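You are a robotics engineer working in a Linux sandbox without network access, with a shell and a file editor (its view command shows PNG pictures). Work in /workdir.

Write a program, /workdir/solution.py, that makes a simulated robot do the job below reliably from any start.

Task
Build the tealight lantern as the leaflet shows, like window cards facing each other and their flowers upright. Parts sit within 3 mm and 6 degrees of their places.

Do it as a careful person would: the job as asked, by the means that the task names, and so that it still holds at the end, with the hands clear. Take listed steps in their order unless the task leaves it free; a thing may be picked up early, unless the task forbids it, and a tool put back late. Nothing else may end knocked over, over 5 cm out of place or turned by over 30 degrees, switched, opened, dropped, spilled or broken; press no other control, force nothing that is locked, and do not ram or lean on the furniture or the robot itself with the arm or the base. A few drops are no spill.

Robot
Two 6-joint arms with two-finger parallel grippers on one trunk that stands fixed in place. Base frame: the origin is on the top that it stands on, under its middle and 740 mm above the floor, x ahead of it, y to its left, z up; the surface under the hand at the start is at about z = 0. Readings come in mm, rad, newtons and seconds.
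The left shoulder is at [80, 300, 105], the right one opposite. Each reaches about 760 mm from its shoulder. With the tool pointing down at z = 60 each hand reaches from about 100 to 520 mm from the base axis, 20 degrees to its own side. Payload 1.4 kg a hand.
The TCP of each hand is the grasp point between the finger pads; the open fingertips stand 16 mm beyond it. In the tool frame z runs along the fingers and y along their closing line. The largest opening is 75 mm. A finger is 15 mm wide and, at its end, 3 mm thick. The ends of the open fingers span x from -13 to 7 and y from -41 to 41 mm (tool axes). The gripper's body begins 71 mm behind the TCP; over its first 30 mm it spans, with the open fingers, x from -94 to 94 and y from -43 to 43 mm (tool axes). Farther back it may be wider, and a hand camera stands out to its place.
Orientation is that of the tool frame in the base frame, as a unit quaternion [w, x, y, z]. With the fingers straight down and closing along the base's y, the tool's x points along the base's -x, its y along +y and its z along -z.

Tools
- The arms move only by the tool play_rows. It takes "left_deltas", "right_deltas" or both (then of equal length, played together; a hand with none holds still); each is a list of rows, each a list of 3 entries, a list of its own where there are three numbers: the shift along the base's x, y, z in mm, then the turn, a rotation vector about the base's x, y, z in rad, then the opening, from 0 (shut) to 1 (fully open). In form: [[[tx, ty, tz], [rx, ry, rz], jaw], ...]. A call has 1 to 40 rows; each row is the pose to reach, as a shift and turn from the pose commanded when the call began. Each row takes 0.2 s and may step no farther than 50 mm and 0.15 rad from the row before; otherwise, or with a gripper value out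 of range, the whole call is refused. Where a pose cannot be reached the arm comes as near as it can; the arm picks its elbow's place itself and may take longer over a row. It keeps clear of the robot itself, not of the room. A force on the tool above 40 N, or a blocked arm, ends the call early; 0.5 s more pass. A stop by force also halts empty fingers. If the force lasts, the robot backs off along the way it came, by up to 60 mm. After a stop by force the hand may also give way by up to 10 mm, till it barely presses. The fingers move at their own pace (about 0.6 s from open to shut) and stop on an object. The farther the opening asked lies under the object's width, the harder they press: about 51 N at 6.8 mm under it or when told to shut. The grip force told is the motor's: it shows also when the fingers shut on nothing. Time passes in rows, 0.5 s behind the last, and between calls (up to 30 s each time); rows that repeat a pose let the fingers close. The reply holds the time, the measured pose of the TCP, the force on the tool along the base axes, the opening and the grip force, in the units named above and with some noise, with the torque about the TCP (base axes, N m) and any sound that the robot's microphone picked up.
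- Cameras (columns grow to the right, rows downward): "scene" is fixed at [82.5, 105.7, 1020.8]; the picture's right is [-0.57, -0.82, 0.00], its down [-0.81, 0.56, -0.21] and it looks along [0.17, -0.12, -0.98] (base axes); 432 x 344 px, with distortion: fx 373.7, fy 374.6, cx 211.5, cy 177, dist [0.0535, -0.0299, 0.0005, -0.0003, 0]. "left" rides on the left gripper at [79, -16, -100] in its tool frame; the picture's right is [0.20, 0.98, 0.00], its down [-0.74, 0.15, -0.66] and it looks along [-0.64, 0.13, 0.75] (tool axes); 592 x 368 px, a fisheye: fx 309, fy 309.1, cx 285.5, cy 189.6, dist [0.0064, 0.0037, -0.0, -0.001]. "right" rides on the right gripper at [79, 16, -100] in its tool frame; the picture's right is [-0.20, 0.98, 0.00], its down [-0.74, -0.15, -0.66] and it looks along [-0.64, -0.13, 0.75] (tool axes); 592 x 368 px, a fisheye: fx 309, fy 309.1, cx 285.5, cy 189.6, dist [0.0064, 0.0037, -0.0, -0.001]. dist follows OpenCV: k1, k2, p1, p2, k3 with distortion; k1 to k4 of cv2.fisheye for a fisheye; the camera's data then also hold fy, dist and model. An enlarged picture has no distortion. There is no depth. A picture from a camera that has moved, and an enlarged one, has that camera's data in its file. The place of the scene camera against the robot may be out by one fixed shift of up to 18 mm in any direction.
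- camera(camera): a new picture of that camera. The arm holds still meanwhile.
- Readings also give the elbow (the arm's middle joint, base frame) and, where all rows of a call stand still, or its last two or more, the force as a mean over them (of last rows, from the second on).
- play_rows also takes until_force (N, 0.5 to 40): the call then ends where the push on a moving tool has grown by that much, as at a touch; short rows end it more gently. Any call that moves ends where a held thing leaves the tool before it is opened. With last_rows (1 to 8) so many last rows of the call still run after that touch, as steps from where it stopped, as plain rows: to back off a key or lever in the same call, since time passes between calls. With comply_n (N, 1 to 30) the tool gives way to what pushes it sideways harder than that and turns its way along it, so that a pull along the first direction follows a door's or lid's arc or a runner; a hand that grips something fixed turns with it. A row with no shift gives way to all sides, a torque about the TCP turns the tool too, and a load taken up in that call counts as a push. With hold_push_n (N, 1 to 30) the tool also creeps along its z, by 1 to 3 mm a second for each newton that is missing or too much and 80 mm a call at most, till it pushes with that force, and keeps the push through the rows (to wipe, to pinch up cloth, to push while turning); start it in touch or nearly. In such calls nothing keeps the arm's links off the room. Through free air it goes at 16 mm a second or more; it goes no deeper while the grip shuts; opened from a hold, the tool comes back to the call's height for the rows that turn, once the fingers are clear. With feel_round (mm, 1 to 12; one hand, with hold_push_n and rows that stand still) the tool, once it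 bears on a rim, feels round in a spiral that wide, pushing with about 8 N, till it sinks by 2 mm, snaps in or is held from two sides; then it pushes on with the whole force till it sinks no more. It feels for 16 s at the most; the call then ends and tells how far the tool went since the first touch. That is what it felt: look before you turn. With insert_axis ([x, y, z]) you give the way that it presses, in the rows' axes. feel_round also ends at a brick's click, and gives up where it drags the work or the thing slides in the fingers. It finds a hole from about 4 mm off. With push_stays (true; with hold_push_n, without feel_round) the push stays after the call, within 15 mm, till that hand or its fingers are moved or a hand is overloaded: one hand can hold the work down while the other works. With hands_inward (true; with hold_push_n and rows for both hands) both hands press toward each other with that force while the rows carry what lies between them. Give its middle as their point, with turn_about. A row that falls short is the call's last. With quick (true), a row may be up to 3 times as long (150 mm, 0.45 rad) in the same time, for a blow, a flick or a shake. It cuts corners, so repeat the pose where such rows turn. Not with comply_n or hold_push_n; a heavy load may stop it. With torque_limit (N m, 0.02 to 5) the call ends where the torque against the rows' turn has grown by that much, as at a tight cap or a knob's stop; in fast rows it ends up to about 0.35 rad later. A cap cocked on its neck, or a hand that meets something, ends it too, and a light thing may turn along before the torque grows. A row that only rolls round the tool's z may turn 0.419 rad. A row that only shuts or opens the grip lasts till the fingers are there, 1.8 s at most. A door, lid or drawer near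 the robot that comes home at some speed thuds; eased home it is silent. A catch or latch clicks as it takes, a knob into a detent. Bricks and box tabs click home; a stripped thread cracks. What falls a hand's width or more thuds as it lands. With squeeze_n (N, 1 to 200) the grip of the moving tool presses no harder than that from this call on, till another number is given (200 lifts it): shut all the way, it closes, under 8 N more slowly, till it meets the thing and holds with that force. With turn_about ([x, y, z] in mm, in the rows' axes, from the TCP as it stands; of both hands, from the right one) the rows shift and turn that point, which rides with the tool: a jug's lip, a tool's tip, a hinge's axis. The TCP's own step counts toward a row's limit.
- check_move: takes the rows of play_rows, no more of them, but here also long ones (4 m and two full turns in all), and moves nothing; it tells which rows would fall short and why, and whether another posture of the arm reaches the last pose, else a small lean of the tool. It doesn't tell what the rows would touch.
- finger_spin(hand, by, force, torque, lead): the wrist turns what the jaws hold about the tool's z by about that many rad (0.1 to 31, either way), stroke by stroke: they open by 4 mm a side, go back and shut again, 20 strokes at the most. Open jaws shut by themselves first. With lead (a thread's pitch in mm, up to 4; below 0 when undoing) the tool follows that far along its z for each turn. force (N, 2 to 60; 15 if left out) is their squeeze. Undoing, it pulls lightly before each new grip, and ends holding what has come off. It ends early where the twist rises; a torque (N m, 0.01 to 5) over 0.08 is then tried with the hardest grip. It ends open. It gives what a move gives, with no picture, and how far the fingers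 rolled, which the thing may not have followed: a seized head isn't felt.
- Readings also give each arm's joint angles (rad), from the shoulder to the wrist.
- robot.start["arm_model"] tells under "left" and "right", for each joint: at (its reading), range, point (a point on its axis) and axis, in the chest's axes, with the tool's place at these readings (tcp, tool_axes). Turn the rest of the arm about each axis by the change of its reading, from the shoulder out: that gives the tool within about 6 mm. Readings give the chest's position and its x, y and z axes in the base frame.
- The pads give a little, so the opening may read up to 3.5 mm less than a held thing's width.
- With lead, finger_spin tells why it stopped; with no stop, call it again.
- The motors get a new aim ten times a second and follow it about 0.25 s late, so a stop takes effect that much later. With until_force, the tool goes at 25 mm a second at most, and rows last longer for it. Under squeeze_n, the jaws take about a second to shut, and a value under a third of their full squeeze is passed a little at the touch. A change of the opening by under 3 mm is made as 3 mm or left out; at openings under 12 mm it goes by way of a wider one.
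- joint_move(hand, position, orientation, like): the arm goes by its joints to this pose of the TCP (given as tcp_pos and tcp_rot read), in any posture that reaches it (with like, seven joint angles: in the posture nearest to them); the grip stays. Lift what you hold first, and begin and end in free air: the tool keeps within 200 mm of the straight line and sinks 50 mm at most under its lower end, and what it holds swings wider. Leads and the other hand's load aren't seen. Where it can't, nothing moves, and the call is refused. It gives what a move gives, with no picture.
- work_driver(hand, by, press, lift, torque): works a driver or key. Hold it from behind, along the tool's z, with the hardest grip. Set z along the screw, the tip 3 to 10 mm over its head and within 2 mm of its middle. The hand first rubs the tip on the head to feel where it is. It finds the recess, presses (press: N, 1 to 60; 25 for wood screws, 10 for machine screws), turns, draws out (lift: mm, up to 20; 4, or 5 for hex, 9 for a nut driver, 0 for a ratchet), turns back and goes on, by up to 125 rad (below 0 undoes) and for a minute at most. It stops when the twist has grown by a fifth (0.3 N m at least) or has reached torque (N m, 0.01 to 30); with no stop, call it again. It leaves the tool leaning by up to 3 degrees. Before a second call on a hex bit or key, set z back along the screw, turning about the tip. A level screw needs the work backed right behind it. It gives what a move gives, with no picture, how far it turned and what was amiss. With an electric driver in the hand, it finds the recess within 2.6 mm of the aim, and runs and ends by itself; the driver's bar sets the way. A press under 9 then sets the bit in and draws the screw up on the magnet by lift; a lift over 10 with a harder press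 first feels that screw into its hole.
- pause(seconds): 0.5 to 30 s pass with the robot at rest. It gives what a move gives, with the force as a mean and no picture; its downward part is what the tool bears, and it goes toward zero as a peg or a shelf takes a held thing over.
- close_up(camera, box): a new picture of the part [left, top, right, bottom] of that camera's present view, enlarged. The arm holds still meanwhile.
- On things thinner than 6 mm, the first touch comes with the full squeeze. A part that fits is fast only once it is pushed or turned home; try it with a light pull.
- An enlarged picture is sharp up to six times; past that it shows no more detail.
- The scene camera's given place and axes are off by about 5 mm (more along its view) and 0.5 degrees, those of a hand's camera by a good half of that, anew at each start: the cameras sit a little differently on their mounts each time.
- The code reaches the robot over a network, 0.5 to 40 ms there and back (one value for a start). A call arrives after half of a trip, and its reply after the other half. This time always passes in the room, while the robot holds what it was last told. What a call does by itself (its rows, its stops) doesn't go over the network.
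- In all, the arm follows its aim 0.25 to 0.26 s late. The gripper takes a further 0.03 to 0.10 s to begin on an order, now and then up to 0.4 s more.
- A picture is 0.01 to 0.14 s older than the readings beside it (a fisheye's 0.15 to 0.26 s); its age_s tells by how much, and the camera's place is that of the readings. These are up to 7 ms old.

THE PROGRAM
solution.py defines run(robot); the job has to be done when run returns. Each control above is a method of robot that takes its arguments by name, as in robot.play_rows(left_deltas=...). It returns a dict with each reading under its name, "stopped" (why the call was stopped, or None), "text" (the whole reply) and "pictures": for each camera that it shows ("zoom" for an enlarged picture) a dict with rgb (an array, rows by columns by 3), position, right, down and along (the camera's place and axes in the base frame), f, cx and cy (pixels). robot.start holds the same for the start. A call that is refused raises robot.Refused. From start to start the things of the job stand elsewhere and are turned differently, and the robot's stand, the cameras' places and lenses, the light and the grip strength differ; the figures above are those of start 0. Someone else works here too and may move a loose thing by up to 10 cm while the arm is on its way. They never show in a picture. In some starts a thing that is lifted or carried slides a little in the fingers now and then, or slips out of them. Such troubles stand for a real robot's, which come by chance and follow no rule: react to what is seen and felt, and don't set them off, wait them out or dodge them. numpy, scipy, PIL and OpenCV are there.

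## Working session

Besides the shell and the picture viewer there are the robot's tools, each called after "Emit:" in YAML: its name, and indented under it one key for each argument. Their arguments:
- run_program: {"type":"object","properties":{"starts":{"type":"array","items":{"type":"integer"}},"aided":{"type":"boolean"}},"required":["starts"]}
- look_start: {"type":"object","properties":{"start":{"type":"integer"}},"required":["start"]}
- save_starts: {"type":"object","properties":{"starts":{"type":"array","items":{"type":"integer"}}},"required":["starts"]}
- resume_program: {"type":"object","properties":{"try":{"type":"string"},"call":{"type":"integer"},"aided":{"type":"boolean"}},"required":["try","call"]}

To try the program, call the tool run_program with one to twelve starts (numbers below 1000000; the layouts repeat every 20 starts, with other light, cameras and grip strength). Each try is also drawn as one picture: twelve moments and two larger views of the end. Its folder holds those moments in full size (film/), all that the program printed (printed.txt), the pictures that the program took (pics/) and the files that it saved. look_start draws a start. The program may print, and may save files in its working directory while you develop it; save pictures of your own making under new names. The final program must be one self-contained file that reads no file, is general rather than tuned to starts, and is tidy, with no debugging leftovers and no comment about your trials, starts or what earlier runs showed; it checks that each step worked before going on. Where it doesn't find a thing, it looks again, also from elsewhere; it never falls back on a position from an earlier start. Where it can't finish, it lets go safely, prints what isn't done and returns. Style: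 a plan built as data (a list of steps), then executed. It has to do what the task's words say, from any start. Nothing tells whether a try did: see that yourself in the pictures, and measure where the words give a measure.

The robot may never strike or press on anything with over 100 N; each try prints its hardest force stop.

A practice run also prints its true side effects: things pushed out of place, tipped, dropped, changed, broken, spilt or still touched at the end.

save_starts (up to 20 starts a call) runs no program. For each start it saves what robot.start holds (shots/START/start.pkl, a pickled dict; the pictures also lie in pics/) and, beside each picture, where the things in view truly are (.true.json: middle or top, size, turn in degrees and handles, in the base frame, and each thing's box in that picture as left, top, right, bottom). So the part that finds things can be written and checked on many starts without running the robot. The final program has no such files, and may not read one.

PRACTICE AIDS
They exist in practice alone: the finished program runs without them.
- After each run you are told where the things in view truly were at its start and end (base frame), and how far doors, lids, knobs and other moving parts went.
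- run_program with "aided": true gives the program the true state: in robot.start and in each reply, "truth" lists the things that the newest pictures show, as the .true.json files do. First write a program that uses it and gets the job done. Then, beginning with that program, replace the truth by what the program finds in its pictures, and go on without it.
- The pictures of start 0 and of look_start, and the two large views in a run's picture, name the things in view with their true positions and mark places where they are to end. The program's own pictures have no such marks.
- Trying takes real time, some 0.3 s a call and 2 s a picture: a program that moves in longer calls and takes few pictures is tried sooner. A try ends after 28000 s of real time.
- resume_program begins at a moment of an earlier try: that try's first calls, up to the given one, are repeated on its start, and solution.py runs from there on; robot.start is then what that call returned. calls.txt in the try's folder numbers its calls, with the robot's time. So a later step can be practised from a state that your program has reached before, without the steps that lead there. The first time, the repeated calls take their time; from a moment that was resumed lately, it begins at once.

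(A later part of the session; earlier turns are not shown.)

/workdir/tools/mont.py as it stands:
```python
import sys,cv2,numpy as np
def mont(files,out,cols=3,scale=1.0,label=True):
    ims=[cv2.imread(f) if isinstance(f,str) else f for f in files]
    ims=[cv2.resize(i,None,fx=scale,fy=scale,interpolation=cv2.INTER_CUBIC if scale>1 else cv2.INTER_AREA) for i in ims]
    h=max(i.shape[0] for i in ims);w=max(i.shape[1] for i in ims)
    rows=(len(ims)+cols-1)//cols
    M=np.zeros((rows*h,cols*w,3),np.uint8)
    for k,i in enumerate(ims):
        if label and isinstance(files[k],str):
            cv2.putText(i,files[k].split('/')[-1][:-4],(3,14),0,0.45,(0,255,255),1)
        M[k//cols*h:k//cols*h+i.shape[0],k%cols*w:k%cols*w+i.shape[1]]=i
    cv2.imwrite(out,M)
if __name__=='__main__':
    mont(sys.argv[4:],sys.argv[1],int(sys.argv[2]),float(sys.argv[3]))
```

```bash
cd /workdir; ls runs; ls runs/004*; head -150 runs/004*/printed.txt | cut -c1-200
```

```text
002_start1
003_start0
004_start0
004_start1
runs/004_start0:
calls.txt
film
film.png
log.pkl
pics
printed.txt
solution.py

runs/004_start1:
calls.txt
film
film.png
log.pkl
pics
printed.txt
solution.py
==> runs/004_start0/printed.txt <==
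rce: [0.7, -0.8, 1.6]
left_ft_torque: [-0.05, -0.01, 0.01]
left_opening: 75.0
left_grasp_force: 0.1
left_joint angles: [0.005, -0.024, 0.0, 1.532, 1.203, 1.559, 0.014]
left_elbow: [73.9, 300.0, 369.2]
right_tcp_pos: [397.5, -294.6, 124.7]
right_tcp_rot: [-0.005, 0.002, 1.0, 0.006]
right_wrist_force: [-0.6, 0.5, -0.4]
right_ft_torque: [0.04, 0.02, 0.0]
right_opening: 75.0
right_grasp_force: 0.2
right_joint angles: [0.009, 0.442, 0.0, 1.286, 1.424, 1.559, 0.012]
right_elbow: [192.9, -298.9, 344.0]
chest position: [-0.0, -0.0, 105.1]
chest axes: [[1.0, 0.0, 0.0], [0.0, 1.0, 0.0], [0.0, 0.0, 1.0]]
jm 1.1 d [-5.7 -4.3  7.3] [-0.86  0.4   0.16] dq [  5.  -6. -26.  38. -12.  14.] F [0.7, -0.8, 1.6] None
pause 2.6 d [-2.5 -3.8  4.2] [-0.86 -0.07  0.16] dq [  3.  -6. -10.  15. -12.  12.] F [-1.1, 0.1, 1.3] None
null 3.3 d [-2.5 -3.8  4.2] [-0.86 -0.07  0.16] dq [  3.  -6. -10.  15. -12.  12.] F [1.8, 0.4, 0.7] None
pose1 7.4 d [-1.3  4.2 -1.6] [ 0.65 -0.44  0.94] dq [ -0. -19.  26. -12.  15.  17.] F [-2.0, 3.1, -2.6] None
pose2 9.2 d [-0.9 -0.4  1.4] [-0.14  0.7  -0.5 ] dq [ -4.   6. -11.  11. -16. -11.] F [1.5, 0.3, 2.3] None
pose3 10.9 d [-2.1  1.3  5.4] [-0.57  0.62  0.57] dq [ -4. -10. -12.  15. -11.  12.] F [0.1, -0.5, 0.4] None
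pose4 13.3 d [-3.7 -0.1 -1.4] [-0.59  0.24 -1.03] dq [  6. -15.  21. -13. -12.  -8.] F [-2.2, 1.3, -2.3] None
pose5 15.5 d [ 2.4  0.5 -0.6] [1.16 0.02 1.02] dq [ -3.  20. -18.  16.  12.  12.] F [1.5, -2.5, 1.5] None
pose6 17.2 d [1.3 0.6 4. ] [ 0.28 -0.49  0.2 ] dq [  1.   1. -18.  12.  10.   5.] F [0.4, -0.8, 1.5] None
pose7 18.8 d [-1.8  0.7  0.6] [ 0.26 -0.74  0.52] dq [  9. -15.  14. -11.  15.  19.] F [-2.9, 1.7, -2.6] None
pose8 21.6 d [-1.3  3.  -1.1] [-0.74  0.09 -0.6 ] dq [ -3. -26.  36. -22. -11. -12.] F [-0.7, 2.3, -2.7] None
pose9 24.0 d [-1.4  2.6  0.8] [ 0.02 -0.67  0.86] dq [  1. -20.  23. -13.  11.  15.] F [-2.1, 1.9, -1.8] None
pose10 26.0 d [ 1.   0.9 -0.8] [1.18 0.64 0.71] dq [  6.  16. -16.  16.  20.  10.] F [2.1, -0.5, 1.8] None
pose11 28.0 d [ 1.6 -2.5 -8. ] [ 0.53  0.7  -0.54] dq [ -1.  15.  21. -17.  -6.  -9.] F [0.7, 1.6, -2.0] None
pose12 30.1 d [-1.5  0.   0. ] [-1.04  0.35 -0.32] dq [ -1. -16.  20. -16. -13.  -5.] F [-1.9, 2.9, -2.3] None
pose13 32.3 d [-0.3  0.9  0.1] [0.88 0.6  0.55] dq [  5.  10. -13.  13.  12.  11.] F [0.4, -1.2, 1.4] None
pose14 34.5 d [-0.6  0.5 -1.2] [-0.52  0.03 -0.46] dq [ -3. -12.  21. -16. -10.  -8.] F [-2.1, 3.4, -1.6] None
at 35.6 d [ 6.4  7.1 -4.9] [ 2.85 -0.97 -0.49] dq [ -6.  22. -19.  36.  36. -31.] F [1.8, -1.9, 1.8] None
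pause 36.6 d [ 4.6  2.2 -3.8] [ 1.34 -0.16  0.04] dq [ -6.  20. -14.  17.  13. -14.] F [3.2, -2.4, 1.4] None
pause 37.6 d [ 4.5  2.3 -3.8] [ 1.34 -0.16  0.04] dq [ -6.  20. -14.  17.  13. -14.] F [2.5, -2.0, 1.9] None
pause 38.6 d [ 4.4  2.3 -3.9] [ 1.34 -0.16  0.04] dq [ -6.  20. -14.  17.  13. -14.] F [2.8, -1.9, 1.6] None
step 0 1 [264.3 -12.8 171. ] 39.4 d [ 3.3  2.2 -4. ] [ 1.44 -0.1  -0.06] dq [ -4.  17. -11.  16.  14. -12.] F [0.9, -1.7, 0.9] None
step 0 1 [264.3 -12.8 171. ] 40.1 d [ 2.3  2.2 -4. ] [ 1.44 -0.1  -0.06] dq [ -1.  15.  -8.  15.  15. -10.] F [1.4, -2.0, 0.7] None
step 0 1 [264.6 -12.6 171. ] 40.8 d [ 1.6  2.4 -4. ] [ 1.44 -0.1  -0.06] dq [-1. 12. -5. 13. 14. -8.] F [0.7, -0.2, 0.0] None
step 0 1 [264.7 -12.6 171. ] 41.5 d [ 0.7  2.4 -4. ] [ 1.42  0.08 -0.02] dq [ 1. 10. -2. 12. 14. -5.] F [0.6, -0.5, -0.5] None
step 0 1 [265.2 -12.3 171.1] 42.2 d [ 0.2  2.7 -3.9] [1.34 0.04 0.16] dq [ 2.  7.  1. 11. 15. -3.] F [0.4, -0.3, 0.3] None
step 0 1 [265.4 -12.2 171.1] 43.0 d [-0.6  2.8 -3.9] [1.28 0.1  0.06] dq [ 3.  5.  4. 10. 14. -1.] F [-0.1, -0.2, -0.9] None
step 0 1 [265.4 -12.2 171.1] 43.7 d [-1.6  2.8 -3.9] [1.28 0.1  0.06] dq [ 5.  2.  7.  9. 14.  0.] F [-1.5, 1.2, -1.0] None
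step 0 1 [265.6 -12.2 171.1] 44.4 d [-2.4  2.8 -3.9] [1.16 0.02 0.08] dq [ 8. -1. 10.  8. 13.  3.] F [-0.9, 0.8, -1.7] None
step 0 -1 [265.7 -12.2 171.2] 45.2 d [-1.3  2.8 -3.8] [1.16 0.02 0.08] dq [ 3.  2.  7.  9. 12.  0.] F [-0.9, 0.6, 0.0] None
step 0 -1 [265.5 -12.3 171.3] 46.0 d [-0.5  2.7 -3.7] [1.16 0.02 0.08] dq [ 3.  5.  4. 10. 12. -1.] F [0.6, -0.8, 0.0] None
step 0 -1 [265.4 -12.3 171.4] 46.7 d [ 0.4  2.7 -3.6] [1.16 0.02 0.08] dq [ 1.  7.  1. 11. 11. -3.] F [-0.4, -0.7, -0.3] None
step 0 -1 [264.8 -12.7 171.4] 47.4 d [ 0.8  2.3 -3.6] [ 1.26  0.08 -0.02] dq [-1. 10. -2. 12. 10. -5.] F [0.4, 0.1, 0.6] None
step 0 -1 [264.  -13.1 171.4] 48.1 d [ 1.   1.9 -3.6] [ 1.18  0.11 -0.2 ] dq [-1. 12. -5. 13.  9. -8.] F [1.0, -1.2, 1.1] None
step 0 -1 [263.7 -13.3 171.5] 48.8 d [ 1.7  1.7 -3.5] [ 1.18  0.11 -0.2 ] dq [ -1.  13.  -8.  15.   8. -10.] F [1.1, -1.3, 1.4] None
step 0 -1 [263.6 -13.6 171.6] 49.5 d [ 2.6  1.4 -3.4] [ 1.1   0.04 -0.18] dq [ -4.  15. -11.  14.   7. -12.] F [2.2, -1.9, 1.2] None
step 0 -1 [263.7 -13.8 171.6] 50.3 d [ 3.7  1.2 -3.4] [ 1.16  0.09 -0.28] dq [ -6.  18. -14.  15.   6. -14.] F [1.9, -1.9, 1.3] None
step 0 -1 [262.9 -14.5 171.8] 51.0 d [ 3.9  0.5 -3.2] [ 1.    0.09 -0.28] dq [ -5.  20. -17.  14.   5. -15.] F [2.2, -2.2, 0.9] None
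step 0 -1 [261.  -14.9 170.6] 51.7 d [ 3.   0.1 -4.4] [ 1.16  0.25 -0.32] dq [ -4.  23. -17.  15.   4. -13.] F [2.4, -2.2, 2.9] None
step 0 -1 [259.9 -14.9 169.9] 52.4 d [ 2.9  0.1 -5.1] [ 1.26  0.35 -0.26] dq [ -5.  24. -14.  14.   3. -12.] F [2.9, -2.1, 2.1] None
step 0 -1 [258.9 -14.6 170.8] 53.1 d [ 2.9  0.4 -4.2] [ 1.1   0.35 -0.26] dq [ -4.  23. -16.  15.   2. -12.] F [2.8, -2.4, 1.6] None
step 0 -1 [257.7 -13.6 170.2] 53.9 d [ 2.7  1.4 -4.8] [ 1.18  0.43 -0.28] dq [ -6.  22. -12.  15.   0. -13.] F [3.0, -1.7, 1.8] None
step 0 -1 [257.  -14.2 170.4] 54.6 d [ 3.   0.8 -4.6] [ 1.18  0.43 -0.28] dq [ -7.  23. -15.  17.  -1. -14.] F [2.9, -2.3, 1.5] None
step 0 -1 [255.9 -14.8 170.4] 55.3 d [ 2.9  0.2 -4.6] [ 1.16  0.56 -0.4 ] dq [ -6.  25. -17.  18.  -2. -14.] F [2.0, -3.2, 1.4] None
step 0 -1 [254.3 -14.6 170.5] 56.0 d [ 2.3  0.4 -4.5] [ 1.1   0.46 -0.46] dq [ -4.  23. -13.  15.  -3. -13.] F [1.8, -2.5, 2.0] None
step 0 1 [254.4 -14.8 170.6] 56.7 d [ 1.4  0.2 -4.4] [ 1.    0.56 -0.4 ] dq [ -2.  20. -10.  14.  -2. -10.] F [1.4, -1.7, 1.5] None
step 0 1 [254.4 -14.7 170.5] 57.5 d [ 0.4  0.3 -4.5] [ 1.    0.56 -0.4 ] dq [ 0. 18. -8. 13. -1. -8.] F [0.8, -1.7, 1.2] None
step 0 1 [255.1 -14.4 170.1] 58.2 d [ 0.1  0.6 -4.9] [ 1.1   0.51 -0.3 ] dq [ 1. 15. -5. 11.  0. -6.] F [1.0, -1.6, 0.9] None
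step 0 1 [255.6 -14.1 170.1] 58.9 d [-0.4  0.9 -4.9] [ 1.08  0.53 -0.23] dq [ 1. 13. -2. 10.  2. -3.] F [0.0, -1.7, 1.0] None
step 0 1 [255.8 -13.7 170.4] 59.6 d [-1.2  1.3 -4.6] [ 1.08  0.53 -0.23] dq [ 2. 10.  1.  9.  3. -3.] F [0.6, 0.3, -0.5] None
step 0 1 [255.9 -13.7 170.4] 60.3 d [-2.1  1.3 -4.6] [ 1.    0.61 -0.25] dq [ 4.  8.  4.  8.  4. -1.] F [-0.1, 1.0, -1.1] None
step 0 1 [256.  -13.7 170.4] 61.0 d [-3.   1.3 -4.6] [ 1.    0.61 -0.25] dq [7. 5. 7. 7. 5. 1.] F [-0.9, 0.9, -0.7] None
step 0 1 [257.2 -13.3 170.4] 61.8 d [-2.8  1.7 -4.6] [ 1.    0.49 -0.05] dq [ 6.  4. 10.  6.  6.  4.] F [-1.3, 1.1, -2.1] None
step 1 1 [257.7 -12.9 170.5] 62.5 d [-2.3  1.1 -4.5] [1.   0.53 0.11] dq [6. 6. 7. 6. 6. 5.] F [-0.4, -0.1, 0.1] None
step 1 1 [257.8 -12.9 170.5] 63.2 d [-2.2  0.1 -4.5] [1.   0.53 0.11] dq [8. 9. 2. 6. 7. 7.] F [-1.3, -0.9, -0.8] None
step 1 1 [257.9 -12.8 170.6] 63.9 d [-2.1 -0.8 -4.4] [1.   0.38 0.15] dq [ 7. 12. -1.  5.  8.  9.] F [0.5, 0.1, -0.4] None
step 1 1 [258.7 -12.2 170.6] 64.6 d [-1.3 -1.2 -4.4] [1.   0.42 0.31] dq [ 8. 15. -4.  5.  9. 10.] F [0.5, -0.1, -0.1] None
step 1 1 [259.3 -11.8 170.7] 65.4 d [-0.7 -1.8 -4.3] [1.   0.42 0.31] dq [ 8. 18. -8.  5.  9. 10.] F [0.9, -1.4, -0.6] None
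step 1 1 [260.7 -11.1 170.7] 66.1 d [ 0.7 -2.1 -4.3] [1.   0.42 0.31] dq [  7.  21. -10.   5.  10.   9.] F [1.7, -2.2, 0.7] None
step 1 1 [261.1 -10.7 170.5] 66.8 d [ 1.1 -2.7 -4.5] [1.   0.26 0.35] dq [  7.  24. -13.   5.  11.   9.] F [1.3, -1.7, 1.0] None
step 1 1 [261.5 -10.  170.5] 67.5 d [ 1.5 -3.  -4.5] [1.   0.26 0.35] dq [  6.  25. -16.   4.  12.   8.] F [2.1, -3.2, 1.9] None
step 1 -1 [261.   -9.8 170.9] 68.2 d [ 1.  -1.8 -4.1] [0.85 0.26 0.35] dq [  5.  20. -11.   5.  11.   9.] F [1.9, -2.3, 0.3] None
step 1 -1 [261.   -9.8 170.8] 69.0 d [ 1.  -0.8 -4.2] [1.   0.26 0.35] dq [ 3. 17. -8.  5. 10.  7.] F [1.0, -1.4, 1.1] None
step 1 -1 [260.5 -10.2 171.1] 69.7 d [ 0.5 -0.2 -3.9] [1.02 0.24 0.27] dq [ 3. 14. -5.  5.  9.  5.] F [0.2, -1.2, 0.1] None
step 1 -1 [260.1 -10.6 170.9] 70.4 d [ 0.1  0.4 -4.1] [0.93 0.3  0.17] dq [ 3. 11. -1.  5.  9.  3.] F [1.7, -0.8, 1.2] None
step 1 -1 [260.1 -10.6 170.9] 71.1 d [ 0.1  1.4 -4.1] [0.93 0.3  0.17] dq [1. 8. 2. 5. 8. 2.] F [0.2, -1.5, -0.5] None
step 1 -1 [260.  -10.7 170.9] 71.8 d [ 0.   2.3 -4.1] [0.93 0.3  0.17] dq [-0.  5.  5.  6.  7.  0.] F [-0.8, 1.1, -0.4] None
step 1 -1 [259.6 -11.  170.9] 72.5 d [-0.4  3.  -4.1] [0.93 0.3  0.17] dq [-1.  2.  9.  6.  6. -2.] F [0.2, 0.9, -0.3] None
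step 1 -1 [259.5 -11.1 170.8] 73.3 d [-0.5  3.9 -4.2] [0.93 0.26 0.02] dq [-3. -1. 12.  6.  6. -3.] F [-1.2, 0.7, 0.0] None
step 1 -1 [259.3 -11.4 170.9] 74.0 d [-0.7  4.6 -4.1] [0.93 0.26 0.02] dq [-3. -4. 15.  6.  5. -5.] F [-1.6, 1.6, -2.0] None
step 1 -1 [258.8 -11.7 171.1] 74.7 d [-1.2  5.3 -3.9] [0.93 0.26 0.02] dq [-3. -7. 19.  4.  4. -5.] F [-1.7, 1.3, -1.2] None
step 1 -1 [258.8 -11.8 171.2] 75.4 d [-1.2  6.2 -3.8] [0.93 0.26 0.02] dq [ -4. -10.  22.   4.   3.  -6.] F [-1.4, 1.6, -1.0] None
step 1 -1 [258.7 -11.9 171.2] 76.1 d [-1.3  7.1 -3.8] [0.93 0.26 0.02] dq [ -6. -13.  24.   4.   3.  -8.] F [-1.1, 1.7, -1.9] None
step 1 -1 [257.9 -13.2 172.2] 76.8 d [-2.1  6.8 -2.8] [ 0.75  0.19 -0.22] dq [ -5. -16.  26.   4.   2. -10.] F [-1.7, 4.5, -2.3] None
step 1 -1 [257.2 -14.2 173.1] 77.6 d [-2.8  6.8 -1.9] [ 0.59  0.15 -0.38] dq [ -3. -17.  26.   4.   1. -11.] F [-1.3, 2.9, -2.5] None
step 1 -1 [258.4 -16.  173.9] 78.3 d [-1.6  6.  -1.1] [ 0.51 -0.08 -0.31] dq [ -4. -15.  20.   4.   0. -13.] F [-2.2, 2.8, -1.5] None
step 1 -1 [258.9 -17.1 173.9] 79.0 d [-1.1  5.9 -1.1] [ 0.41 -0.03 -0.41] dq [ -6. -14.  19.   4.  -0. -14.] F [-0.8, 3.4, -1.8] None
step 1 1 [258.9 -17.3 173.9] 79.7 d [-1.1  4.7 -1.1] [ 0.41 -0.03 -0.41] dq [ -4. -11.  15.   4.   0. -12.] F [-0.6, 1.8, -1.4] None
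step 1 1 [259.  -17.2 174. ] 80.4 d [-1.   3.8 -1. ] [ 0.41 -0.03 -0.41] dq [ -3.  -8.  12.   4.   1. -10.] F [-0.6, 1.8, -1.2] None
step 1 1 [259.2 -17.1 174. ] 81.2 d [-0.8  2.9 -1. ] [ 0.34 -0.1  -0.39] dq [-1. -5.  8.  4.  2. -9.] F [-0.3, 1.7, -0.2] None
step 1 1 [259.1 -17.2 174.1] 81.9 d [-0.9  1.8 -0.9] [ 0.34 -0.1  -0.39] dq [ 1. -2.  5.  4.  3. -7.] F [-0.2, 0.3, -0.8] None
step 1 1 [259.4 -17.  174.1] 82.6 d [-0.6  1.  -0.9] [ 0.34 -0.06 -0.23] dq [ 3.  1.  1.  4.  3. -5.] F [0.2, -0.2, 1.0] None
step 1 1 [260.1 -16.5 174.1] 83.3 d [ 0.1  0.5 -0.9] [ 0.43 -0.12 -0.14] dq [ 2.  4. -2.  4.  4. -4.] F [0.6, 0.2, -1.2] None
step 1 1 [260.3 -16.3 174.2] 84.0 d [ 0.3 -0.3 -0.8] [ 0.43 -0.12 -0.14] dq [ 2.  7. -6.  4.  5. -3.] F [0.2, -0.2, 0.9] None
step 1 1 [260.6 -16.  174.2] 84.8 d [ 0.6 -1.  -0.8] [ 0.43 -0.12 -0.14] dq [ 2. 10. -9.  4.  6. -1.] F [0.2, -1.5, 0.3] None
step 2 1 [260.6 -16.  174.2] 85.5 d [ 0.6 -1.  -1.8] [ 0.43 -0.12 -0.14] dq [ 2.  9. -4. -0.  6. -1.] F [0.6, -1.1, 1.8] None
step 2 1 [260.7 -16.2 174. ] 86.2 d [ 0.7 -1.2 -3. ] [ 0.41 -0.1  -0.06] dq [ 2.  9.  1. -2.  6. -1.] F [0.4, -0.9, 0.2] None
step 2 1 [260.8 -16.1 174. ] 86.9 d [ 0.8 -1.1 -4. ] [ 0.41 -0.1  -0.06] dq [ 2.  8.  5. -6.  6. -1.] F [-1.1, 0.0, -0.4] None
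step 2 1 [260.6 -16.2 174.1] 87.6 d [ 0.6 -1.2 -4.9] [ 0.43 -0.12 -0.14] dq [  2.   7.  10. -11.   6.  -1.] F [-0.3, 0.8, -0.4] None
step 2 1 [260.6 -16.3 174.1] 88.4 d [ 0.6 -1.3 -5.9] [ 0.43 -0.12 -0.14] dq [  2.   6.  15. -15.   6.  -1.] F [-0.4, 0.5, -0.4] None
step 2 1 [260.6 -15.8 174.1] 89.1 d [ 0.6 -0.8 -6.9] [ 0.49 -0.02 -0.08] dq [  2.   6.  18. -17.   6.  -1.] F [-0.4, -0.1, -1.4] None
step 2 1 [259.9 -14.9 174.2] 89.8 d [-0.1  0.1 -7.8] [ 0.69  0.14 -0.12] dq [  2.   5.  23. -18.   6.  -1.] F [-1.2, 0.4, -2.3] None
step 2 1 [260.3 -15.3 176. ] 90.5 d [ 0.3 -0.3 -7. ] [ 0.49 -0.02 -0.08] dq [  2.   4.  22. -18.   6.  -1.] F [-1.5, 1.4, -2.2] None
step 2 -1 [259.7 -15.5 176. ] 91.2 d [-0.3 -0.5 -6. ] [ 0.67  0.11 -0.2 ] dq [  4.   5.  17. -12.   6.  -1.] F [-0.8, 1.0, -1.5] None
step 2 -1 [259.7 -15.5 176.1] 92.0 d [-0.3 -0.5 -4.9] [ 0.51 -0.04 -0.16] dq [ 4.  6. 12. -8.  6. -1.] F [-1.1, -0.3, -1.7] None
step 2 -1 [259.9 -15.4 176.1] 92.7 d [-0.1 -0.4 -3.9] [ 0.49 -0.02 -0.08] dq [ 2.  6.  7. -4.  6. -1.] F [-0.6, -0.5, -1.1] None
step 2 -1 [260.  -15.3 176.1] 93.4 d [ 0.  -0.3 -2.9] [ 0.49 -0.02 -0.08] dq [ 2.  7.  2.  0.  6. -1.] F [0.2, 0.0, -1.0] None
step 2 -1 [259.6 -15.6 176.1] 94.1 d [-0.4 -0.6 -1.9] [ 0.51 -0.04 -0.16] dq [ 4.  8. -3.  5.  6. -1.] F [0.9, -0.8, -0.2] None
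step 2 -1 [259.9 -15.5 176.1] 94.8 d [-0.1 -0.5 -0.9] [ 0.49 -0.02 -0.08] dq [ 4.  9. -7.  9.  6. -1.] F [0.5, -1.7, 0.7] None
step 2 -1 [260.  -15.4 176.1] 95.5 d [ 0.  -0.4  0.1] [ 0.49 -0.02 -0.08] dq [  2.   9. -12.  13.   6.  -1.] F [0.7, -1.2, 1.4] None
step 2 -1 [260.  -15.2 175.9] 96.3 d [ 0.  -0.2  0.9] [ 0.49 -0.02 -0.08] dq [  2.  10. -16.  17.   6.  -1.] F [1.5, -1.9, 1.3] None
step 2 -1 [259.6 -14.8 174.2] 97.0 d [-0.4  0.2  0.2] [ 0.67  0.16 -0.04] dq [  2.   9. -16.  17.   6.  -1.] F [1.3, -1.7, 1.8] None
step 2 -1 [259.4 -15.  173.2] 97.7 d [-0.6  0.   0.2] [ 0.67  0.16 -0.04] dq [  2.   9. -15.  18.   6.  -1.] F [2.2, -1.5, 2.3] None
step 2 -1 [259.3 -14.3 170.6] 98.4 d [-0.7  0.7 -1.4] [ 0.9   0.23 -0.06] dq [  2.  10. -11.  16.   6.  -1.] F [1.6, -1.7, 1.0] None
step 2 -1 [259.6 -15.3 170.9] 99.1 d [-0.4 -0.3 -0.1] [ 0.67  0.11 -0.2 ] dq [  4.  10. -16.  15.   6.  -0.] F [1.8, -2.0, 2.0] None
step 2 -1 [259.9 -15.4 169.8] 99.8 d [-0.1 -0.4 -0.2] [ 0.67  0.16 -0.04] dq [  2.  11. -17.  16.   6.  -0.] F [2.7, -1.7, 1.4] None
step 2 -1 [260.  -15.4 169.1] 100.6 d [ 0.  -0.4  0.1] [ 0.67  0.16 -0.04] dq [  2.  12. -16.  17.   6.  -0.] F [0.6, -2.7, 1.1] None
step 2 -1 [260.1 -15.4 167.7] 101.3 d [ 0.1 -0.4 -0.3] [ 0.67  0.16 -0.04] dq [  2.  12. -17.  16.   6.  -0.] F [1.5, -2.2, 1.2] None
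step 2 -1 [259.7 -15.3 166.5] 102.0 d [-0.3 -0.3 -0.5] [ 0.85  0.14 -0.12] dq [  2.  13. -15.  16.   6.  -0.] F [1.6, -2.1, 2.1] None
step 2 1 [259.8 -15.4 166.5] 102.7 d [-0.2 -0.4 -1.5] [ 0.67  0.16 -0.04] dq [  2.  12. -10.  11.   6.  -0.] F [1.3, -1.6, 1.6] None
step 2 1 [259.4 -15.6 166.5] 103.5 d [-0.6 -0.6 -2.5] [ 0.75  0.19 -0.22] dq [ 4. 12. -5.  8.  6. -0.] F [0.3, -1.0, 1.0] None
step 2 1 [259.8 -15.4 166.5] 104.2 d [-0.2 -0.4 -3.5] [ 0.67  0.16 -0.04] dq [ 2. 11. -1.  3.  6. -1.] F [0.0, -1.2, 0.1] None
step 2 1 [259.8 -15.3 166.6] 104.9 d [-0.2 -0.3 -4.4] [ 0.67  0.16 -0.04] dq [ 2. 10.  2. -1.  6. -1.] F [0.7, -0.5, -0.3] None
step 2 1 [259.9 -15.3 166.6] 105.6 d [-0.1 -0.3 -5.4] [ 0.67  0.16 -0.04] dq [ 2. 10.  7. -5.  6. -1.] F [0.2, 0.5, -0.9] None
< truncated lines 154-196 >
...05 -0.38] dq [ -3.  -8.  20. -16.  -9.  -6.] F [0.1, 1.9, -2.5] None
pose3 11.9 d [-3.3 -1.4 -1.6] [-0.67  0.07 -0.08] dq [  7. -14.  20. -11.  -9.   7.] F [-2.2, 0.7, -2.2] None
pose4 14.5 d [-2.5  0.3 -2.1] [ 0.7  -0.07  0.43] dq [  6. -15.  21. -15.  15.  13.] F [-2.3, -1.5, -2.1] None
pose5 16.6 d [5.5 0.4 2.6] [-0.45 -0.92 -0.49] dq [-10.  10. -13.  -7. -12. -15.] F [0.5, 0.5, 0.8] None
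pose6 18.8 d [-0.9  0.6 -2.4] [-0.36  0.11 -0.11] dq [ -3.  -8.  18. -12.  -5.  -5.] F [-1.6, 1.5, -1.9] None
pose7 21.8 d [-0.3 -0.4 -0.1] [ 0.67  0.35 -1.03] dq [  7.  12. -11.  11.   3. -11.] F [2.0, -1.7, 2.4] None
pose8 25.5 d [-7.1  4.1 -2. ] [0.82 0.82 0.46] dq [  4. -16.  22.  13.   9.  10.] F [-2.4, 0.5, -2.0] None
pose9 27.5 d [ 2.1 -0.4 -8.2] [ 1.03  0.78 -0.65] dq [  6.  14.  16. -11.  12.  -9.] F [-0.1, -0.3, -0.7] None
pose10 29.1 d [ 6.  -0.   0.8] [ 0.47 -0.46  0.53] dq [  5.  16. -17. -10.  14.  14.] F [1.9, -1.2, 1.2] None
pose11 32.4 d [ 4.3 -3.4  1.6] [-0.55 -0.41 -0.28] dq [ -3.  11. -14.  -8.  -4.  -6.] F [1.5, -1.1, 1.0] None
pose12 35.6 d [-2.  -0.1  0.9] [ 0.09 -0.62  0.26] dq [  9. -11.  12.  -7.   9.  12.] F [-2.5, 0.6, -2.0] None
pose13 37.9 d [ 6.  -1.6 -0.2] [ 0.6  -0.74 -0.65] dq [ 10.  13. -10. -11.  12.  -5.] F [1.7, -0.7, 1.9] None
pose14 39.9 d [-4.8  5.1 -1. ] [0.58 0.57 1.14] dq [ -7. -14.  20.   5.   8.  12.] F [-3.1, 0.8, -2.6] None
at 41.1 d [ 0.3  8.2 -3.3] [2.67 1.53 1.94] dq [ -8.  20. -19.  35.  32.  19.] F [2.3, -0.3, 1.7] None
pause 42.1 d [ 2.6  2.3 -2.3] [0.85 0.9  0.85] dq [ -6.  20. -15.  13.   9.   7.] F [3.0, -0.3, 0.8] None
pause 43.2 d [ 2.5  2.3 -2.3] [0.85 0.9  0.85] dq [ -6.  20. -15.  13.   9.   7.] F [2.4, -1.1, 2.0] None
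pause 44.2 d [ 2.4  2.2 -2.3] [0.85 0.9  0.85] dq [ -6.  20. -15.  13.   9.   7.] F [2.5, -0.2, 1.6] None
step 0 1 [317.4 120.2 172.7] 45.0 d [ 1.4  2.2 -2.3] [0.85 0.9  0.85] dq [ -4.  17. -11.  12.  10.   9.] F [2.6, -0.2, 1.6] None
step 0 1 [317.5 120.3 172.6] 45.7 d [ 0.5  2.3 -2.4] [0.85 0.86 0.69] dq [-2. 13. -7. 12. 10.  8.] F [1.7, -1.0, 1.1] None
step 0 1 [317.8 120.5 172.6] 46.4 d [-0.2  2.5 -2.4] [0.93 0.78 0.71] dq [-3. 10. -4. 11. 11.  9.] F [1.5, 0.3, 0.3] None
step 0 1 [318.  120.7 172.6] 47.2 d [-1.   2.7 -2.4] [0.85 0.7  0.73] dq [-1.  6.  0. 10. 11.  9.] F [1.2, -0.4, 0.5] None
step 0 1 [318.1 120.7 172.6] 47.9 d [-1.9  2.7 -2.4] [0.85 0.66 0.58] dq [ 0.  2.  4.  9. 12.  9.] F [-0.1, -0.8, -0.5] None
step 0 1 [318.8 120.9 172.2] 48.6 d [-2.2  2.9 -2.8] [0.85 0.66 0.58] dq [-0. -1.  8.  8. 12.  8.] F [-1.4, -0.8, -1.2] None
step 0 1 [319.  121.  172.2] 49.4 d [-3.   3.  -2.8] [0.85 0.66 0.58] dq [ 2. -5. 11.  7. 12.  9.] F [-0.3, 0.1, -2.3] None
step 0 1 [319.3 121.3 172.5] 50.1 d [-3.7  3.3 -2.5] [0.93 0.54 0.44] dq [ 2. -8. 15.  6. 13.  9.] F [-1.8, 0.3, -1.2] None
step 0 -1 [319.4 121.3 172.5] 50.9 d [-2.6  3.3 -2.5] [0.93 0.54 0.44] dq [ 1. -5.  9.  7. 12.  5.] F [-1.4, 0.8, -0.8] None
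step 0 -1 [319.1 120.9 172.6] 51.6 d [-1.9  2.9 -2.4] [0.93 0.5  0.29] dq [-0. -1.  8.  8. 12.  3.] F [0.5, 0.6, -0.4] None
step 0 -1 [319.  120.8 172.6] 52.3 d [-1.   2.8 -2.4] [0.85 0.42 0.31] dq [-2.  2.  2.  9. 12.  2.] F [-0.4, -0.3, -0.4] None
step 0 -1 [318.8 120.4 172.5] 53.1 d [-0.2  2.4 -2.5] [0.93 0.5  0.29] dq [-1.  6.  0. 10. 11. -0.] F [1.6, 0.3, 0.3] None
step 0 -1 [318.6 120.2 172.6] 53.8 d [ 0.6  2.2 -2.4] [0.93 0.5  0.29] dq [-3. 10. -4. 11. 11.  0.] F [0.4, -0.9, 0.4] None
step 0 -1 [318.4 120.  172.6] 54.6 d [ 1.4  2.  -2.4] [0.93 0.45 0.13] dq [-2. 13. -7. 12. 10. -2.] F [1.8, -0.7, -0.2] None
step 0 -1 [318.4 120.  172.6] 55.3 d [ 2.4  2.  -2.4] [0.93 0.45 0.13] dq [ -4.  15. -11.  12.  10.  -3.] F [2.1, -1.0, 2.0] None
step 0 -1 [318.  119.8 173. ] 56.0 d [ 3.   1.8 -2. ] [0.93 0.45 0.13] dq [ -6.  18. -15.  13.   9.  -5.] F [2.5, -0.1, 1.0] None
step 0 -1 [317.6 120.2 172.6] 56.8 d [ 3.6  2.2 -2.4] [0.93 0.45 0.13] dq [ -7.  21. -15.  12.   9.  -7.] F [2.3, -0.4, 1.4] None
step 0 -1 [316.4 119.8 172.4] 57.5 d [ 3.4  1.8 -2.6] [ 0.77  0.41 -0.03] dq [ -6.  18. -13.  11.   9.  -9.] F [2.0, -0.3, 1.1] None
step 0 -1 [316.3 119.9 172.9] 58.2 d [ 4.3  1.9 -2.1] [ 0.85  0.33 -0.01] dq [ -8.  21. -16.  10.   8. -10.] F [1.9, -1.0, 1.1] None
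step 0 -1 [314.1 119.7 172.6] 59.0 d [ 3.1  1.7 -2.4] [ 0.85  0.33 -0.01] dq [ -5.  19. -13.  11.   8. -10.] F [2.8, 0.1, 1.3] None
step 0 -1 [313.6 119.7 172.4] 59.7 d [ 3.6  1.7 -2.6] [ 0.77  0.41 -0.03] dq [ -7.  21. -13.  10.   7. -11.] F [2.7, 0.1, 1.1] None
step 0 -1 [312.7 120.2 172.7] 60.5 d [ 3.7  2.2 -2.3] [ 0.69  0.33 -0.01] dq [ -7.  19. -13.  11.   5. -11.] F [1.9, -1.0, 0.6] None
step 0 -1 [311.3 120.2 172.6] 61.2 d [ 3.3  2.2 -2.4] [ 0.77  0.41 -0.03] dq [ -7.  19. -14.  10.   4. -11.] F [2.4, -1.8, 2.3] None
step 0 -1 [310.1 120.1 172.3] 61.9 d [ 3.1  2.1 -2.7] [ 0.77  0.41 -0.03] dq [ -7.  18. -12.  11.   4. -11.] F [2.5, -1.0, 1.9] None
step 0 1 [309.8 120.2 172.4] 62.7 d [ 1.8  2.2 -2.6] [ 0.77  0.41 -0.03] dq [-5. 14. -7. 10.  4. -9.] F [2.9, 0.3, 0.8] None
step 0 1 [309.9 120.2 172.4] 63.4 d [ 0.9  2.2 -2.6] [ 0.77  0.41 -0.03] dq [-4. 11. -3.  9.  5. -7.] F [2.0, -1.1, 0.1] None
step 0 1 [309.8 120.2 172.3] 64.2 d [-0.2  2.2 -2.7] [ 0.77  0.41 -0.03] dq [-2.  7.  1.  8.  5. -5.] F [1.3, 1.2, 1.4] None
step 0 1 [309.9 120.3 172.4] 64.9 d [-1.1  2.3 -2.6] [ 0.77  0.41 -0.03] dq [-0.  4.  4.  8.  6. -3.] F [0.9, -1.1, 0.3] None
step 0 1 [310.  120.2 172.4] 65.6 d [-2.   2.2 -2.6] [ 0.77  0.41 -0.03] dq [ 1. -0.  8.  7.  6. -1.] F [-0.5, 0.4, -0.4] None
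step 0 1 [310.2 120.4 172.4] 66.4 d [-2.8  2.4 -2.6] [ 0.77  0.41 -0.03] dq [ 1. -4.  9.  6.  7.  0.] F [-0.5, 0.2, -1.1] None
step 0 1 [310.5 120.6 172.6] 67.1 d [-3.5  2.6 -2.4] [0.75 0.43 0.05] dq [ 2. -7. 13.  5.  7.  2.] F [-1.1, -0.1, -1.7] None
step 0 1 [310.5 120.5 172.6] 67.8 d [-4.5  2.5 -2.4] [0.67 0.36 0.07] dq [  3. -11.  16.   4.   7.   4.] F [-1.9, 0.6, -2.3] None
step 1 1 [310.8 120.9 172.7] 68.6 d [-4.2  1.9 -2.3] [0.67 0.4  0.23] dq [ 4. -9. 15.  3.  8.  5.] F [-2.4, 0.4, -1.3] None
step 1 1 [311.  121.  172.7] 69.3 d [-4.   1.  -2.3] [0.67 0.4  0.23] dq [ 7. -8. 14.  1.  9.  8.] F [-1.7, 0.4, -1.5] None
step 1 1 [311.5 121.4 172.9] 70.0 d [-3.5  0.4 -2.1] [0.67 0.36 0.07] dq [10. -7. 13. -0. 10. 12.] F [-1.3, -0.1, -1.3] None
step 1 1 [312.3 122.7 172.9] 70.8 d [-2.7  0.7 -2.1] [0.75 0.16 0.29] dq [ 9. -5. 11. -2. 11. 10.] F [-0.4, -0.7, -0.4] None
step 1 1 [312.6 123.  172.9] 71.5 d [-2.4  0.  -2.1] [0.67 0.04 0.16] dq [10. -4. 10. -4. 11. 11.] F [-1.3, 0.0, -0.4] None
step 1 1 [313.9 124.2 172.8] 72.3 d [-1.1  0.2 -2.2] [ 0.75 -0.04  0.18] dq [ 8. -3.  9. -5. 12. 10.] F [-0.8, -0.2, -0.2] None
step 1 1 [314.4 124.7 173. ] 73.0 d [-0.6 -0.3 -2. ] [ 0.67 -0.11  0.2 ] dq [ 9. -1.  8. -7. 13. 11.] F [-1.0, -0.8, -0.6] None
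step 1 1 [315.  125.6 173. ] 73.8 d [ 0.  -0.4 -2. ] [ 0.69 -0.25  0.32] dq [ 8. -0.  7. -8. 14. 11.] F [-0.6, -0.5, 0.1] None
step 1 -1 [315.1 125.7 173. ] 74.5 d [ 0.1  0.7 -2. ] [ 0.67 -0.11  0.2 ] dq [ 5. -1.  7. -7. 13.  8.] F [-0.6, -0.3, -0.2] None
step 1 -1 [315.  125.5 173.1] 75.2 d [ 0.   1.5 -1.9] [ 0.67 -0.11  0.2 ] dq [ 2. -3.  8. -5. 12.  5.] F [-1.5, -0.3, 0.0] None
step 1 -1 [314.9 125.1 172.8] 76.0 d [-0.1  2.1 -2.2] [ 0.67 -0.11  0.2 ] dq [ 1. -4.  9. -4. 11.  1.] F [-0.1, 0.1, -0.6] None
step 1 -1 [314.7 124.8 172.8] 76.7 d [-0.3  2.8 -2.2] [ 0.59 -0.23  0.06] dq [-0. -5. 10. -2. 11. -2.] F [-0.8, 2.0, -1.5] None
step 1 -1 [314.6 124.3 173.2] 77.4 d [-0.4  3.3 -1.8] [ 0.67 -0.16  0.04] dq [-2. -7. 12. -0. 10. -5.] F [-0.9, 1.3, -1.3] None
step 1 -1 [314.6 124.2 173.2] 78.2 d [-0.4  4.2 -1.8] [ 0.67 -0.16  0.04] dq [-5. -6. 13.  1.  9. -9.] F [-2.1, 0.2, -1.2] None
step 1 -1 [314.5 123.9 173.3] 78.9 d [-0.5  4.9 -1.7] [ 0.67 -0.16  0.04] dq [ -8.  -7.  14.   3.   8. -11.] F [-0.7, 1.6, -1.9] None
step 1 -1 [314.4 123.8 173.3] 79.7 d [-0.6  5.8 -1.7] [ 0.59 -0.23  0.06] dq [-10.  -9.  15.   4.   7. -14.] F [-0.6, 1.5, -1.8] None
step 1 -1 [313.2 122.6 173.2] 80.4 d [-1.8  5.6 -1.8] [ 0.59  0.08 -0.02] dq [ -7. -10.  15.   6.   7. -12.] F [-1.2, 0.9, -0.9] None
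step 1 -1 [312.6 121.9 173.3] 81.1 d [-2.4  5.9 -1.7] [ 0.59  0.08 -0.02] dq [ -9. -11.  16.   7.   6. -12.] F [-0.8, 1.6, -0.9] None
step 1 -1 [311.8 120.8 173.3] 81.9 d [-3.2  5.8 -1.7] [ 0.59  0.23 -0.06] dq [ -8. -13.  17.   9.   5. -12.] F [-1.1, 1.5, -1.5] None
step 1 -1 [310.6 119.4 173.5] 82.6 d [-4.4  5.4 -1.5] [ 0.57  0.21 -0.14] dq [ -6. -14.  19.  10.   4.  -9.] F [-2.2, 1.2, -2.1] None
step 1 -1 [310.5 119.2 173.5] 83.3 d [-4.5  6.2 -1.5] [ 0.59  0.39 -0.1 ] dq [ -7. -16.  20.  12.   3. -11.] F [-1.8, 1.0, -1.8] None
step 1 -1 [310.4 117.6 172.9] 84.1 d [-4.6  5.6 -2.1] [ 0.59  0.39 -0.1 ] dq [ -7. -16.  21.   9.   3. -11.] F [-1.3, 1.4, -1.6] None
step 1 -1 [310.8 117.2 173. ] 84.8 d [-4.2  6.2 -2. ] [ 0.59  0.39 -0.1 ] dq [ -8. -14.  19.  11.   2. -12.] F [-1.2, 0.6, -2.2] None
step 1 -1 [309.9 115.8 173.1] 85.6 d [-5.1  5.8 -1.9] [ 0.51  0.47 -0.13] dq [ -7. -15.  20.  12.   1. -10.] F [-1.8, 1.2, -2.0] None
step 1 1 [310.  115.7 173.2] 86.3 d [-5.   4.7 -1.8] [ 0.51  0.47 -0.13] dq [ -4. -14.  19.  10.   2.  -7.] F [-2.7, 2.4, -1.3] None
step 1 1 [310.2 116.  173.2] 87.0 d [-4.8  4.  -1.8] [ 0.51  0.47 -0.13] dq [ -1. -12.  17.   8.   3.  -4.] F [-2.8, 0.4, -2.3] None
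step 1 1 [310.3 116.1 173.3] 87.8 d [-4.7  3.1 -1.7] [0.51 0.51 0.03] dq [  2. -11.  16.   7.   3.  -0.] F [-2.0, 1.3, -2.0] None
step 1 1 [310.7 116.7 173.3] 88.5 d [-4.3  2.7 -1.7] [0.49 0.38 0.15] dq [ 1. -9. 15.  5.  4.  3.] F [-1.7, 0.2, -1.7] None
step 1 1 [310.9 117.  173.4] 89.2 d [-4.1  2.  -1.6] [0.49 0.38 0.15] dq [ 2. -8. 12.  4.  5.  6.] F [-1.2, 0.6, -0.6] None
step 1 1 [311.  117.1 173.4] 90.0 d [-4.   1.1 -1.6] [0.49 0.38 0.15] dq [ 5. -6. 11.  2.  6.  9.] F [-1.4, 0.1, -1.0] None
step 1 1 [311.6 117.3 173.3] 90.7 d [-3.4  0.3 -1.7] [0.49 0.38 0.15] dq [ 7. -5. 10.  1.  7.  9.] F [-1.2, -0.5, -0.4] None
step 1 1 [312.4 118.2 173.4] 91.5 d [-2.6  0.2 -1.6] [0.49 0.22 0.19] dq [ 6. -4.  8. -1.  7. 11.] F [-2.1, -0.1, -0.3] None
step 2 1 [312.7 118.5 173.5] 92.2 d [-2.3  0.5 -2.5] [0.49 0.22 0.19] dq [ 6. -4. 13. -5.  7.  9.] F [-2.2, -0.8, -0.6] None
step 2 1 [312.7 118.5 173.5] 92.9 d [-2.3  0.5 -3.5] [0.49 0.22 0.19] dq [ 6. -5. 18. -8.  7.  9.] F [-1.5, 0.4, 0.1] None
step 2 1 [312.7 118.5 173.6] 93.7 d [-2.3  0.5 -4.4] [0.49 0.22 0.19] dq [  6.  -6.  23. -12.   7.   9.] F [-1.6, 0.3, -1.3] None
step 2 1 [313.5 118.1 174.9] 94.4 d [-1.5  0.1 -4.1] [0.43 0.12 0.14] dq [  6.  -6.  21. -16.   7.   9.] F [-2.1, 0.0, -2.3] None
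step 2 1 [313.2 118.4 175.6] 95.1 d [-1.8  0.4 -4.4] [0.43 0.12 0.14] dq [  6.  -7.  23. -14.   7.   7.] F [-1.8, -0.3, -2.2] None
step 2 1 [313.6 118.  177.9] 95.9 d [-1.4  0.  -3.1] [ 0.34 -0.14  0.12] dq [  6.  -8.  19. -15.   7.   7.] F [-2.0, 0.6, -2.0] None
step 2 1 [313.  118.3 179. ] 96.6 d [-2.   0.3 -3. ] [0.34 0.06 0.23] dq [  6.  -9.  21. -12.   7.   7.] F [-2.3, 0.6, -2.1] None
step 2 1 [313.1 118.2 180.3] 97.4 d [-1.9  0.2 -2.7] [ 0.34 -0.14  0.12] dq [  6.  -9.  20. -12.   7.   7.] F [-1.8, 0.3, -2.1] None
step 2 -1 [313.1 118.3 180.3] 98.1 d [-1.9  0.3 -1.7] [ 0.34 -0.14  0.12] dq [ 4. -9. 15. -8.  7.  7.] F [-1.8, 0.2, -0.6] None
step 2 -1 [313.1 118.3 180.4] 98.8 d [-1.9  0.3 -0.6] [ 0.34 -0.14  0.12] dq [ 4. -8. 10. -4.  7.  7.] F [-0.7, 0.6, -0.8] None
step 2 -1 [313.1 118.3 180.4] 99.6 d [-1.9  0.3  0.4] [ 0.34 -0.14  0.12] dq [ 4. -7.  5.  0.  7.  7.] F [-0.8, -0.2, -1.0] None
step 2 -1 [313.2 118.3 180.3] 100.3 d [-1.8  0.3  1.3] [ 0.34 -0.14  0.12] dq [ 4. -6.  0.  4.  7.  7.] F [-0.7, -0.8, -0.3] None
step 2 -1 [313.2 118.3 180.3] 101.1 d [-1.8  0.3  2.3] [ 0.34 -0.14  0.12] dq [ 4. -6. -4.  8.  7.  7.] F [-0.2, -1.4, 0.9] None
step 2 -1 [313.2 118.3 180.2] 101.8 d [-1.8  0.3  3.2] [ 0.34 -0.14  0.12] dq [ 4. -5. -9. 12.  7.  7.] F [0.9, -0.9, 0.8] None
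step 2 -1 [313.4 118.2 180.2] 102.5 d [-1.6  0.2  4.2] [ 0.34 -0.14  0.12] dq [  4.  -4. -14.  14.   7.   7.] F [0.0, -0.7, 1.2] None
step 2 -1 [313.6 118.2 179.5] 103.3 d [-1.4  0.2  4.5] [ 0.34 -0.14  0.12] dq [  4.  -4. -15.  14.   7.   7.] F [0.7, -0.9, 1.0] None
step 2 -1 [314.  118.2 178.1] 104.0 d [-1.   0.2  4.1] [ 0.34 -0.14  0.12] dq [  4.  -3. -14.  13.   7.   7.] F [0.8, 0.7, 1.1] None
step 2 -1 [314.2 117.9 177.4] 104.8 d [-0.8 -0.1  4.4] [ 0.24 -0.19  0.22] dq [  4.  -2. -15.  14.   7.   7.] F [0.3, -1.4, 1.9] None
step 2 -1 [313.5 118.4 175.6] 105.5 d [-1.5  0.4  3.6] [ 0.43 -0.04  0.18] dq [  4.  -2. -14.  14.   7.   7.] F [1.3, -0.5, 0.6] None
step 2 -1 [313.8 118.5 173.8] 106.2 d [-1.2  0.5  2.8] [ 0.43 -0.04  0.18] dq [  4.  -1. -12.  13.   7.   7.] F [0.4, -0.2, 0.9] None
step 2 -1 [314.  118.4 173.8] 107.0 d [-1.   0.4  3.8] [ 0.34 -0.09  0.28] dq [  4.  -1. -15.  15.   7.   7.] F [-0.2, -0.5, 1.4] None
step 2 -1 [313.5 118.5 171.3] 107.7 d [-1.5  0.5  2.3] [0.49 0.22 0.19] dq [  4.   0. -11.  14.   7.   7.] F [1.3, -1.4, 2.2] None
step 2 -1 [314.  118.3 170.8] 108.5 d [-1.   0.3  2.8] [0.34 0.06 0.23] dq [  4.   1. -12.  14.   7.   7.] F [1.0, -0.4, 2.5] None
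step 2 -1 [314.5 118.4 170.8] 109.2 d [-0.5  0.4  3.8] [ 0.41 -0.02  0.26] dq [  4.   1. -16.  17.   7.   7.] F [0.4, -0.9, 1.3] None
step 2 1 [314.5 118.4 170.7] 109.9 d [-0.5  0.4  2.7] [ 0.41 -0.02  0.26] dq [  4.   1. -12.  11.   7.   7.] F [0.8, 0.6, 2.0] None
step 2 1 [314.6 118.5 170.7] 110.7 d [-0.4  0.5  1.7] [ 0.41 -0.02  0.26] dq [ 4.  0. -7.  9.  7.  7.] F [-0.2, -1.2, 0.6] None
step 2 1 [314.5 118.4 170.7] 111.4 d [-0.5  0.4  0.7] [ 0.41 -0.02  0.26] dq [ 4. -1. -3.  5.  7.  7.] F [0.6, -0.4, 0.8] None
step 2 1 [314.5 118.4 170.7] 112.2 d [-0.5  0.4 -0.3] [ 0.41 -0.02  0.26] dq [ 4. -1.  2.  1.  7.  7.] F [-0.3, -0.6, 0.2] None
step 2 1 [314.5 118.4 170.8] 112.9 d [-0.5  0.4 -1.2] [ 0.41 -0.02  0.26] dq [ 4. -2.  7. -3.  7.  7.] F [-0.9, -0.8, -0.7] None
step 2 1 [314.5 118.5 170.8] 113.6 d [-0.5  0.5 -2.2] [ 0.41 -0.02  0.26] dq [ 4. -2. 11. -7.  7.  7.] F [-1.0, -0.4, -0.5] None
step 2 1 [314.5 118.4 170.9] 114.4 d [-0.5  0.4 -3.1] [ 0.41 -0.02  0.26] dq [  4.  -3.  14. -11.   7.   7.] F [-1.0, 0.0, -1.3] None
step 2 1 [314.3 118.6 170.9] 115.1 d [-0.7  0.6 -4.1] [0.43 0.12 0.14] dq [  4.  -4.  18. -14.   7.   7.] F [-1.8, 0.1, -1.7] None
 [-2.8, -0.1, -2.2]
left_ft_torque: [-0.01, 0.02, -0.07]
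left_opening: 74.9
left_grasp_force: 0.0
left_joint angles: [0.003, -0.03, 0.0, 1.576, 1.173, 1.56, -0.01]
left_elbow: [72.0, 300.0, 368.9]
right_tcp_pos: [373.5, -295.9, 207.4]
right_tcp_rot: [0.21, 0.0, 0.978, 0.006]
right_wrist_force: [0.1, 0.6, 2.3]
right_ft_torque: [0.03, 0.03, -0.04]
right_opening: 74.9
right_grasp_force: 0.1
right_joint angles: [0.009, -0.021, 0.0, 1.529, 1.211, 1.564, 0.01]
right_elbow: [74.2, -300.0, 368.9]
chest position: [-0.0, -0.2, 105.0]
chest axes: [[1.0, -0.0001, 0.0], [0.0001, 1.0, 0.0], [0.0, 0.0, 1.0]]
jm 120.8 d [-6.5  4.1  7.4] [0.67 0.76 0.15] dq [  9.  -3. -29.  46.  -7.  10.] F [0.1, 0.6, 2.3] None
```

```bash
cd /workdir; python3 tools/mont.py pics/m.png 3 1 $(ls runs/004_start0/pics/*_left.png | sed -n 2,10p);  python3 tools/mont.py pics/m2.png 3 1 $(ls runs/004_start1/pics/*_zoom.png | sed -n 1,6p)
```

```text
(no output)
```

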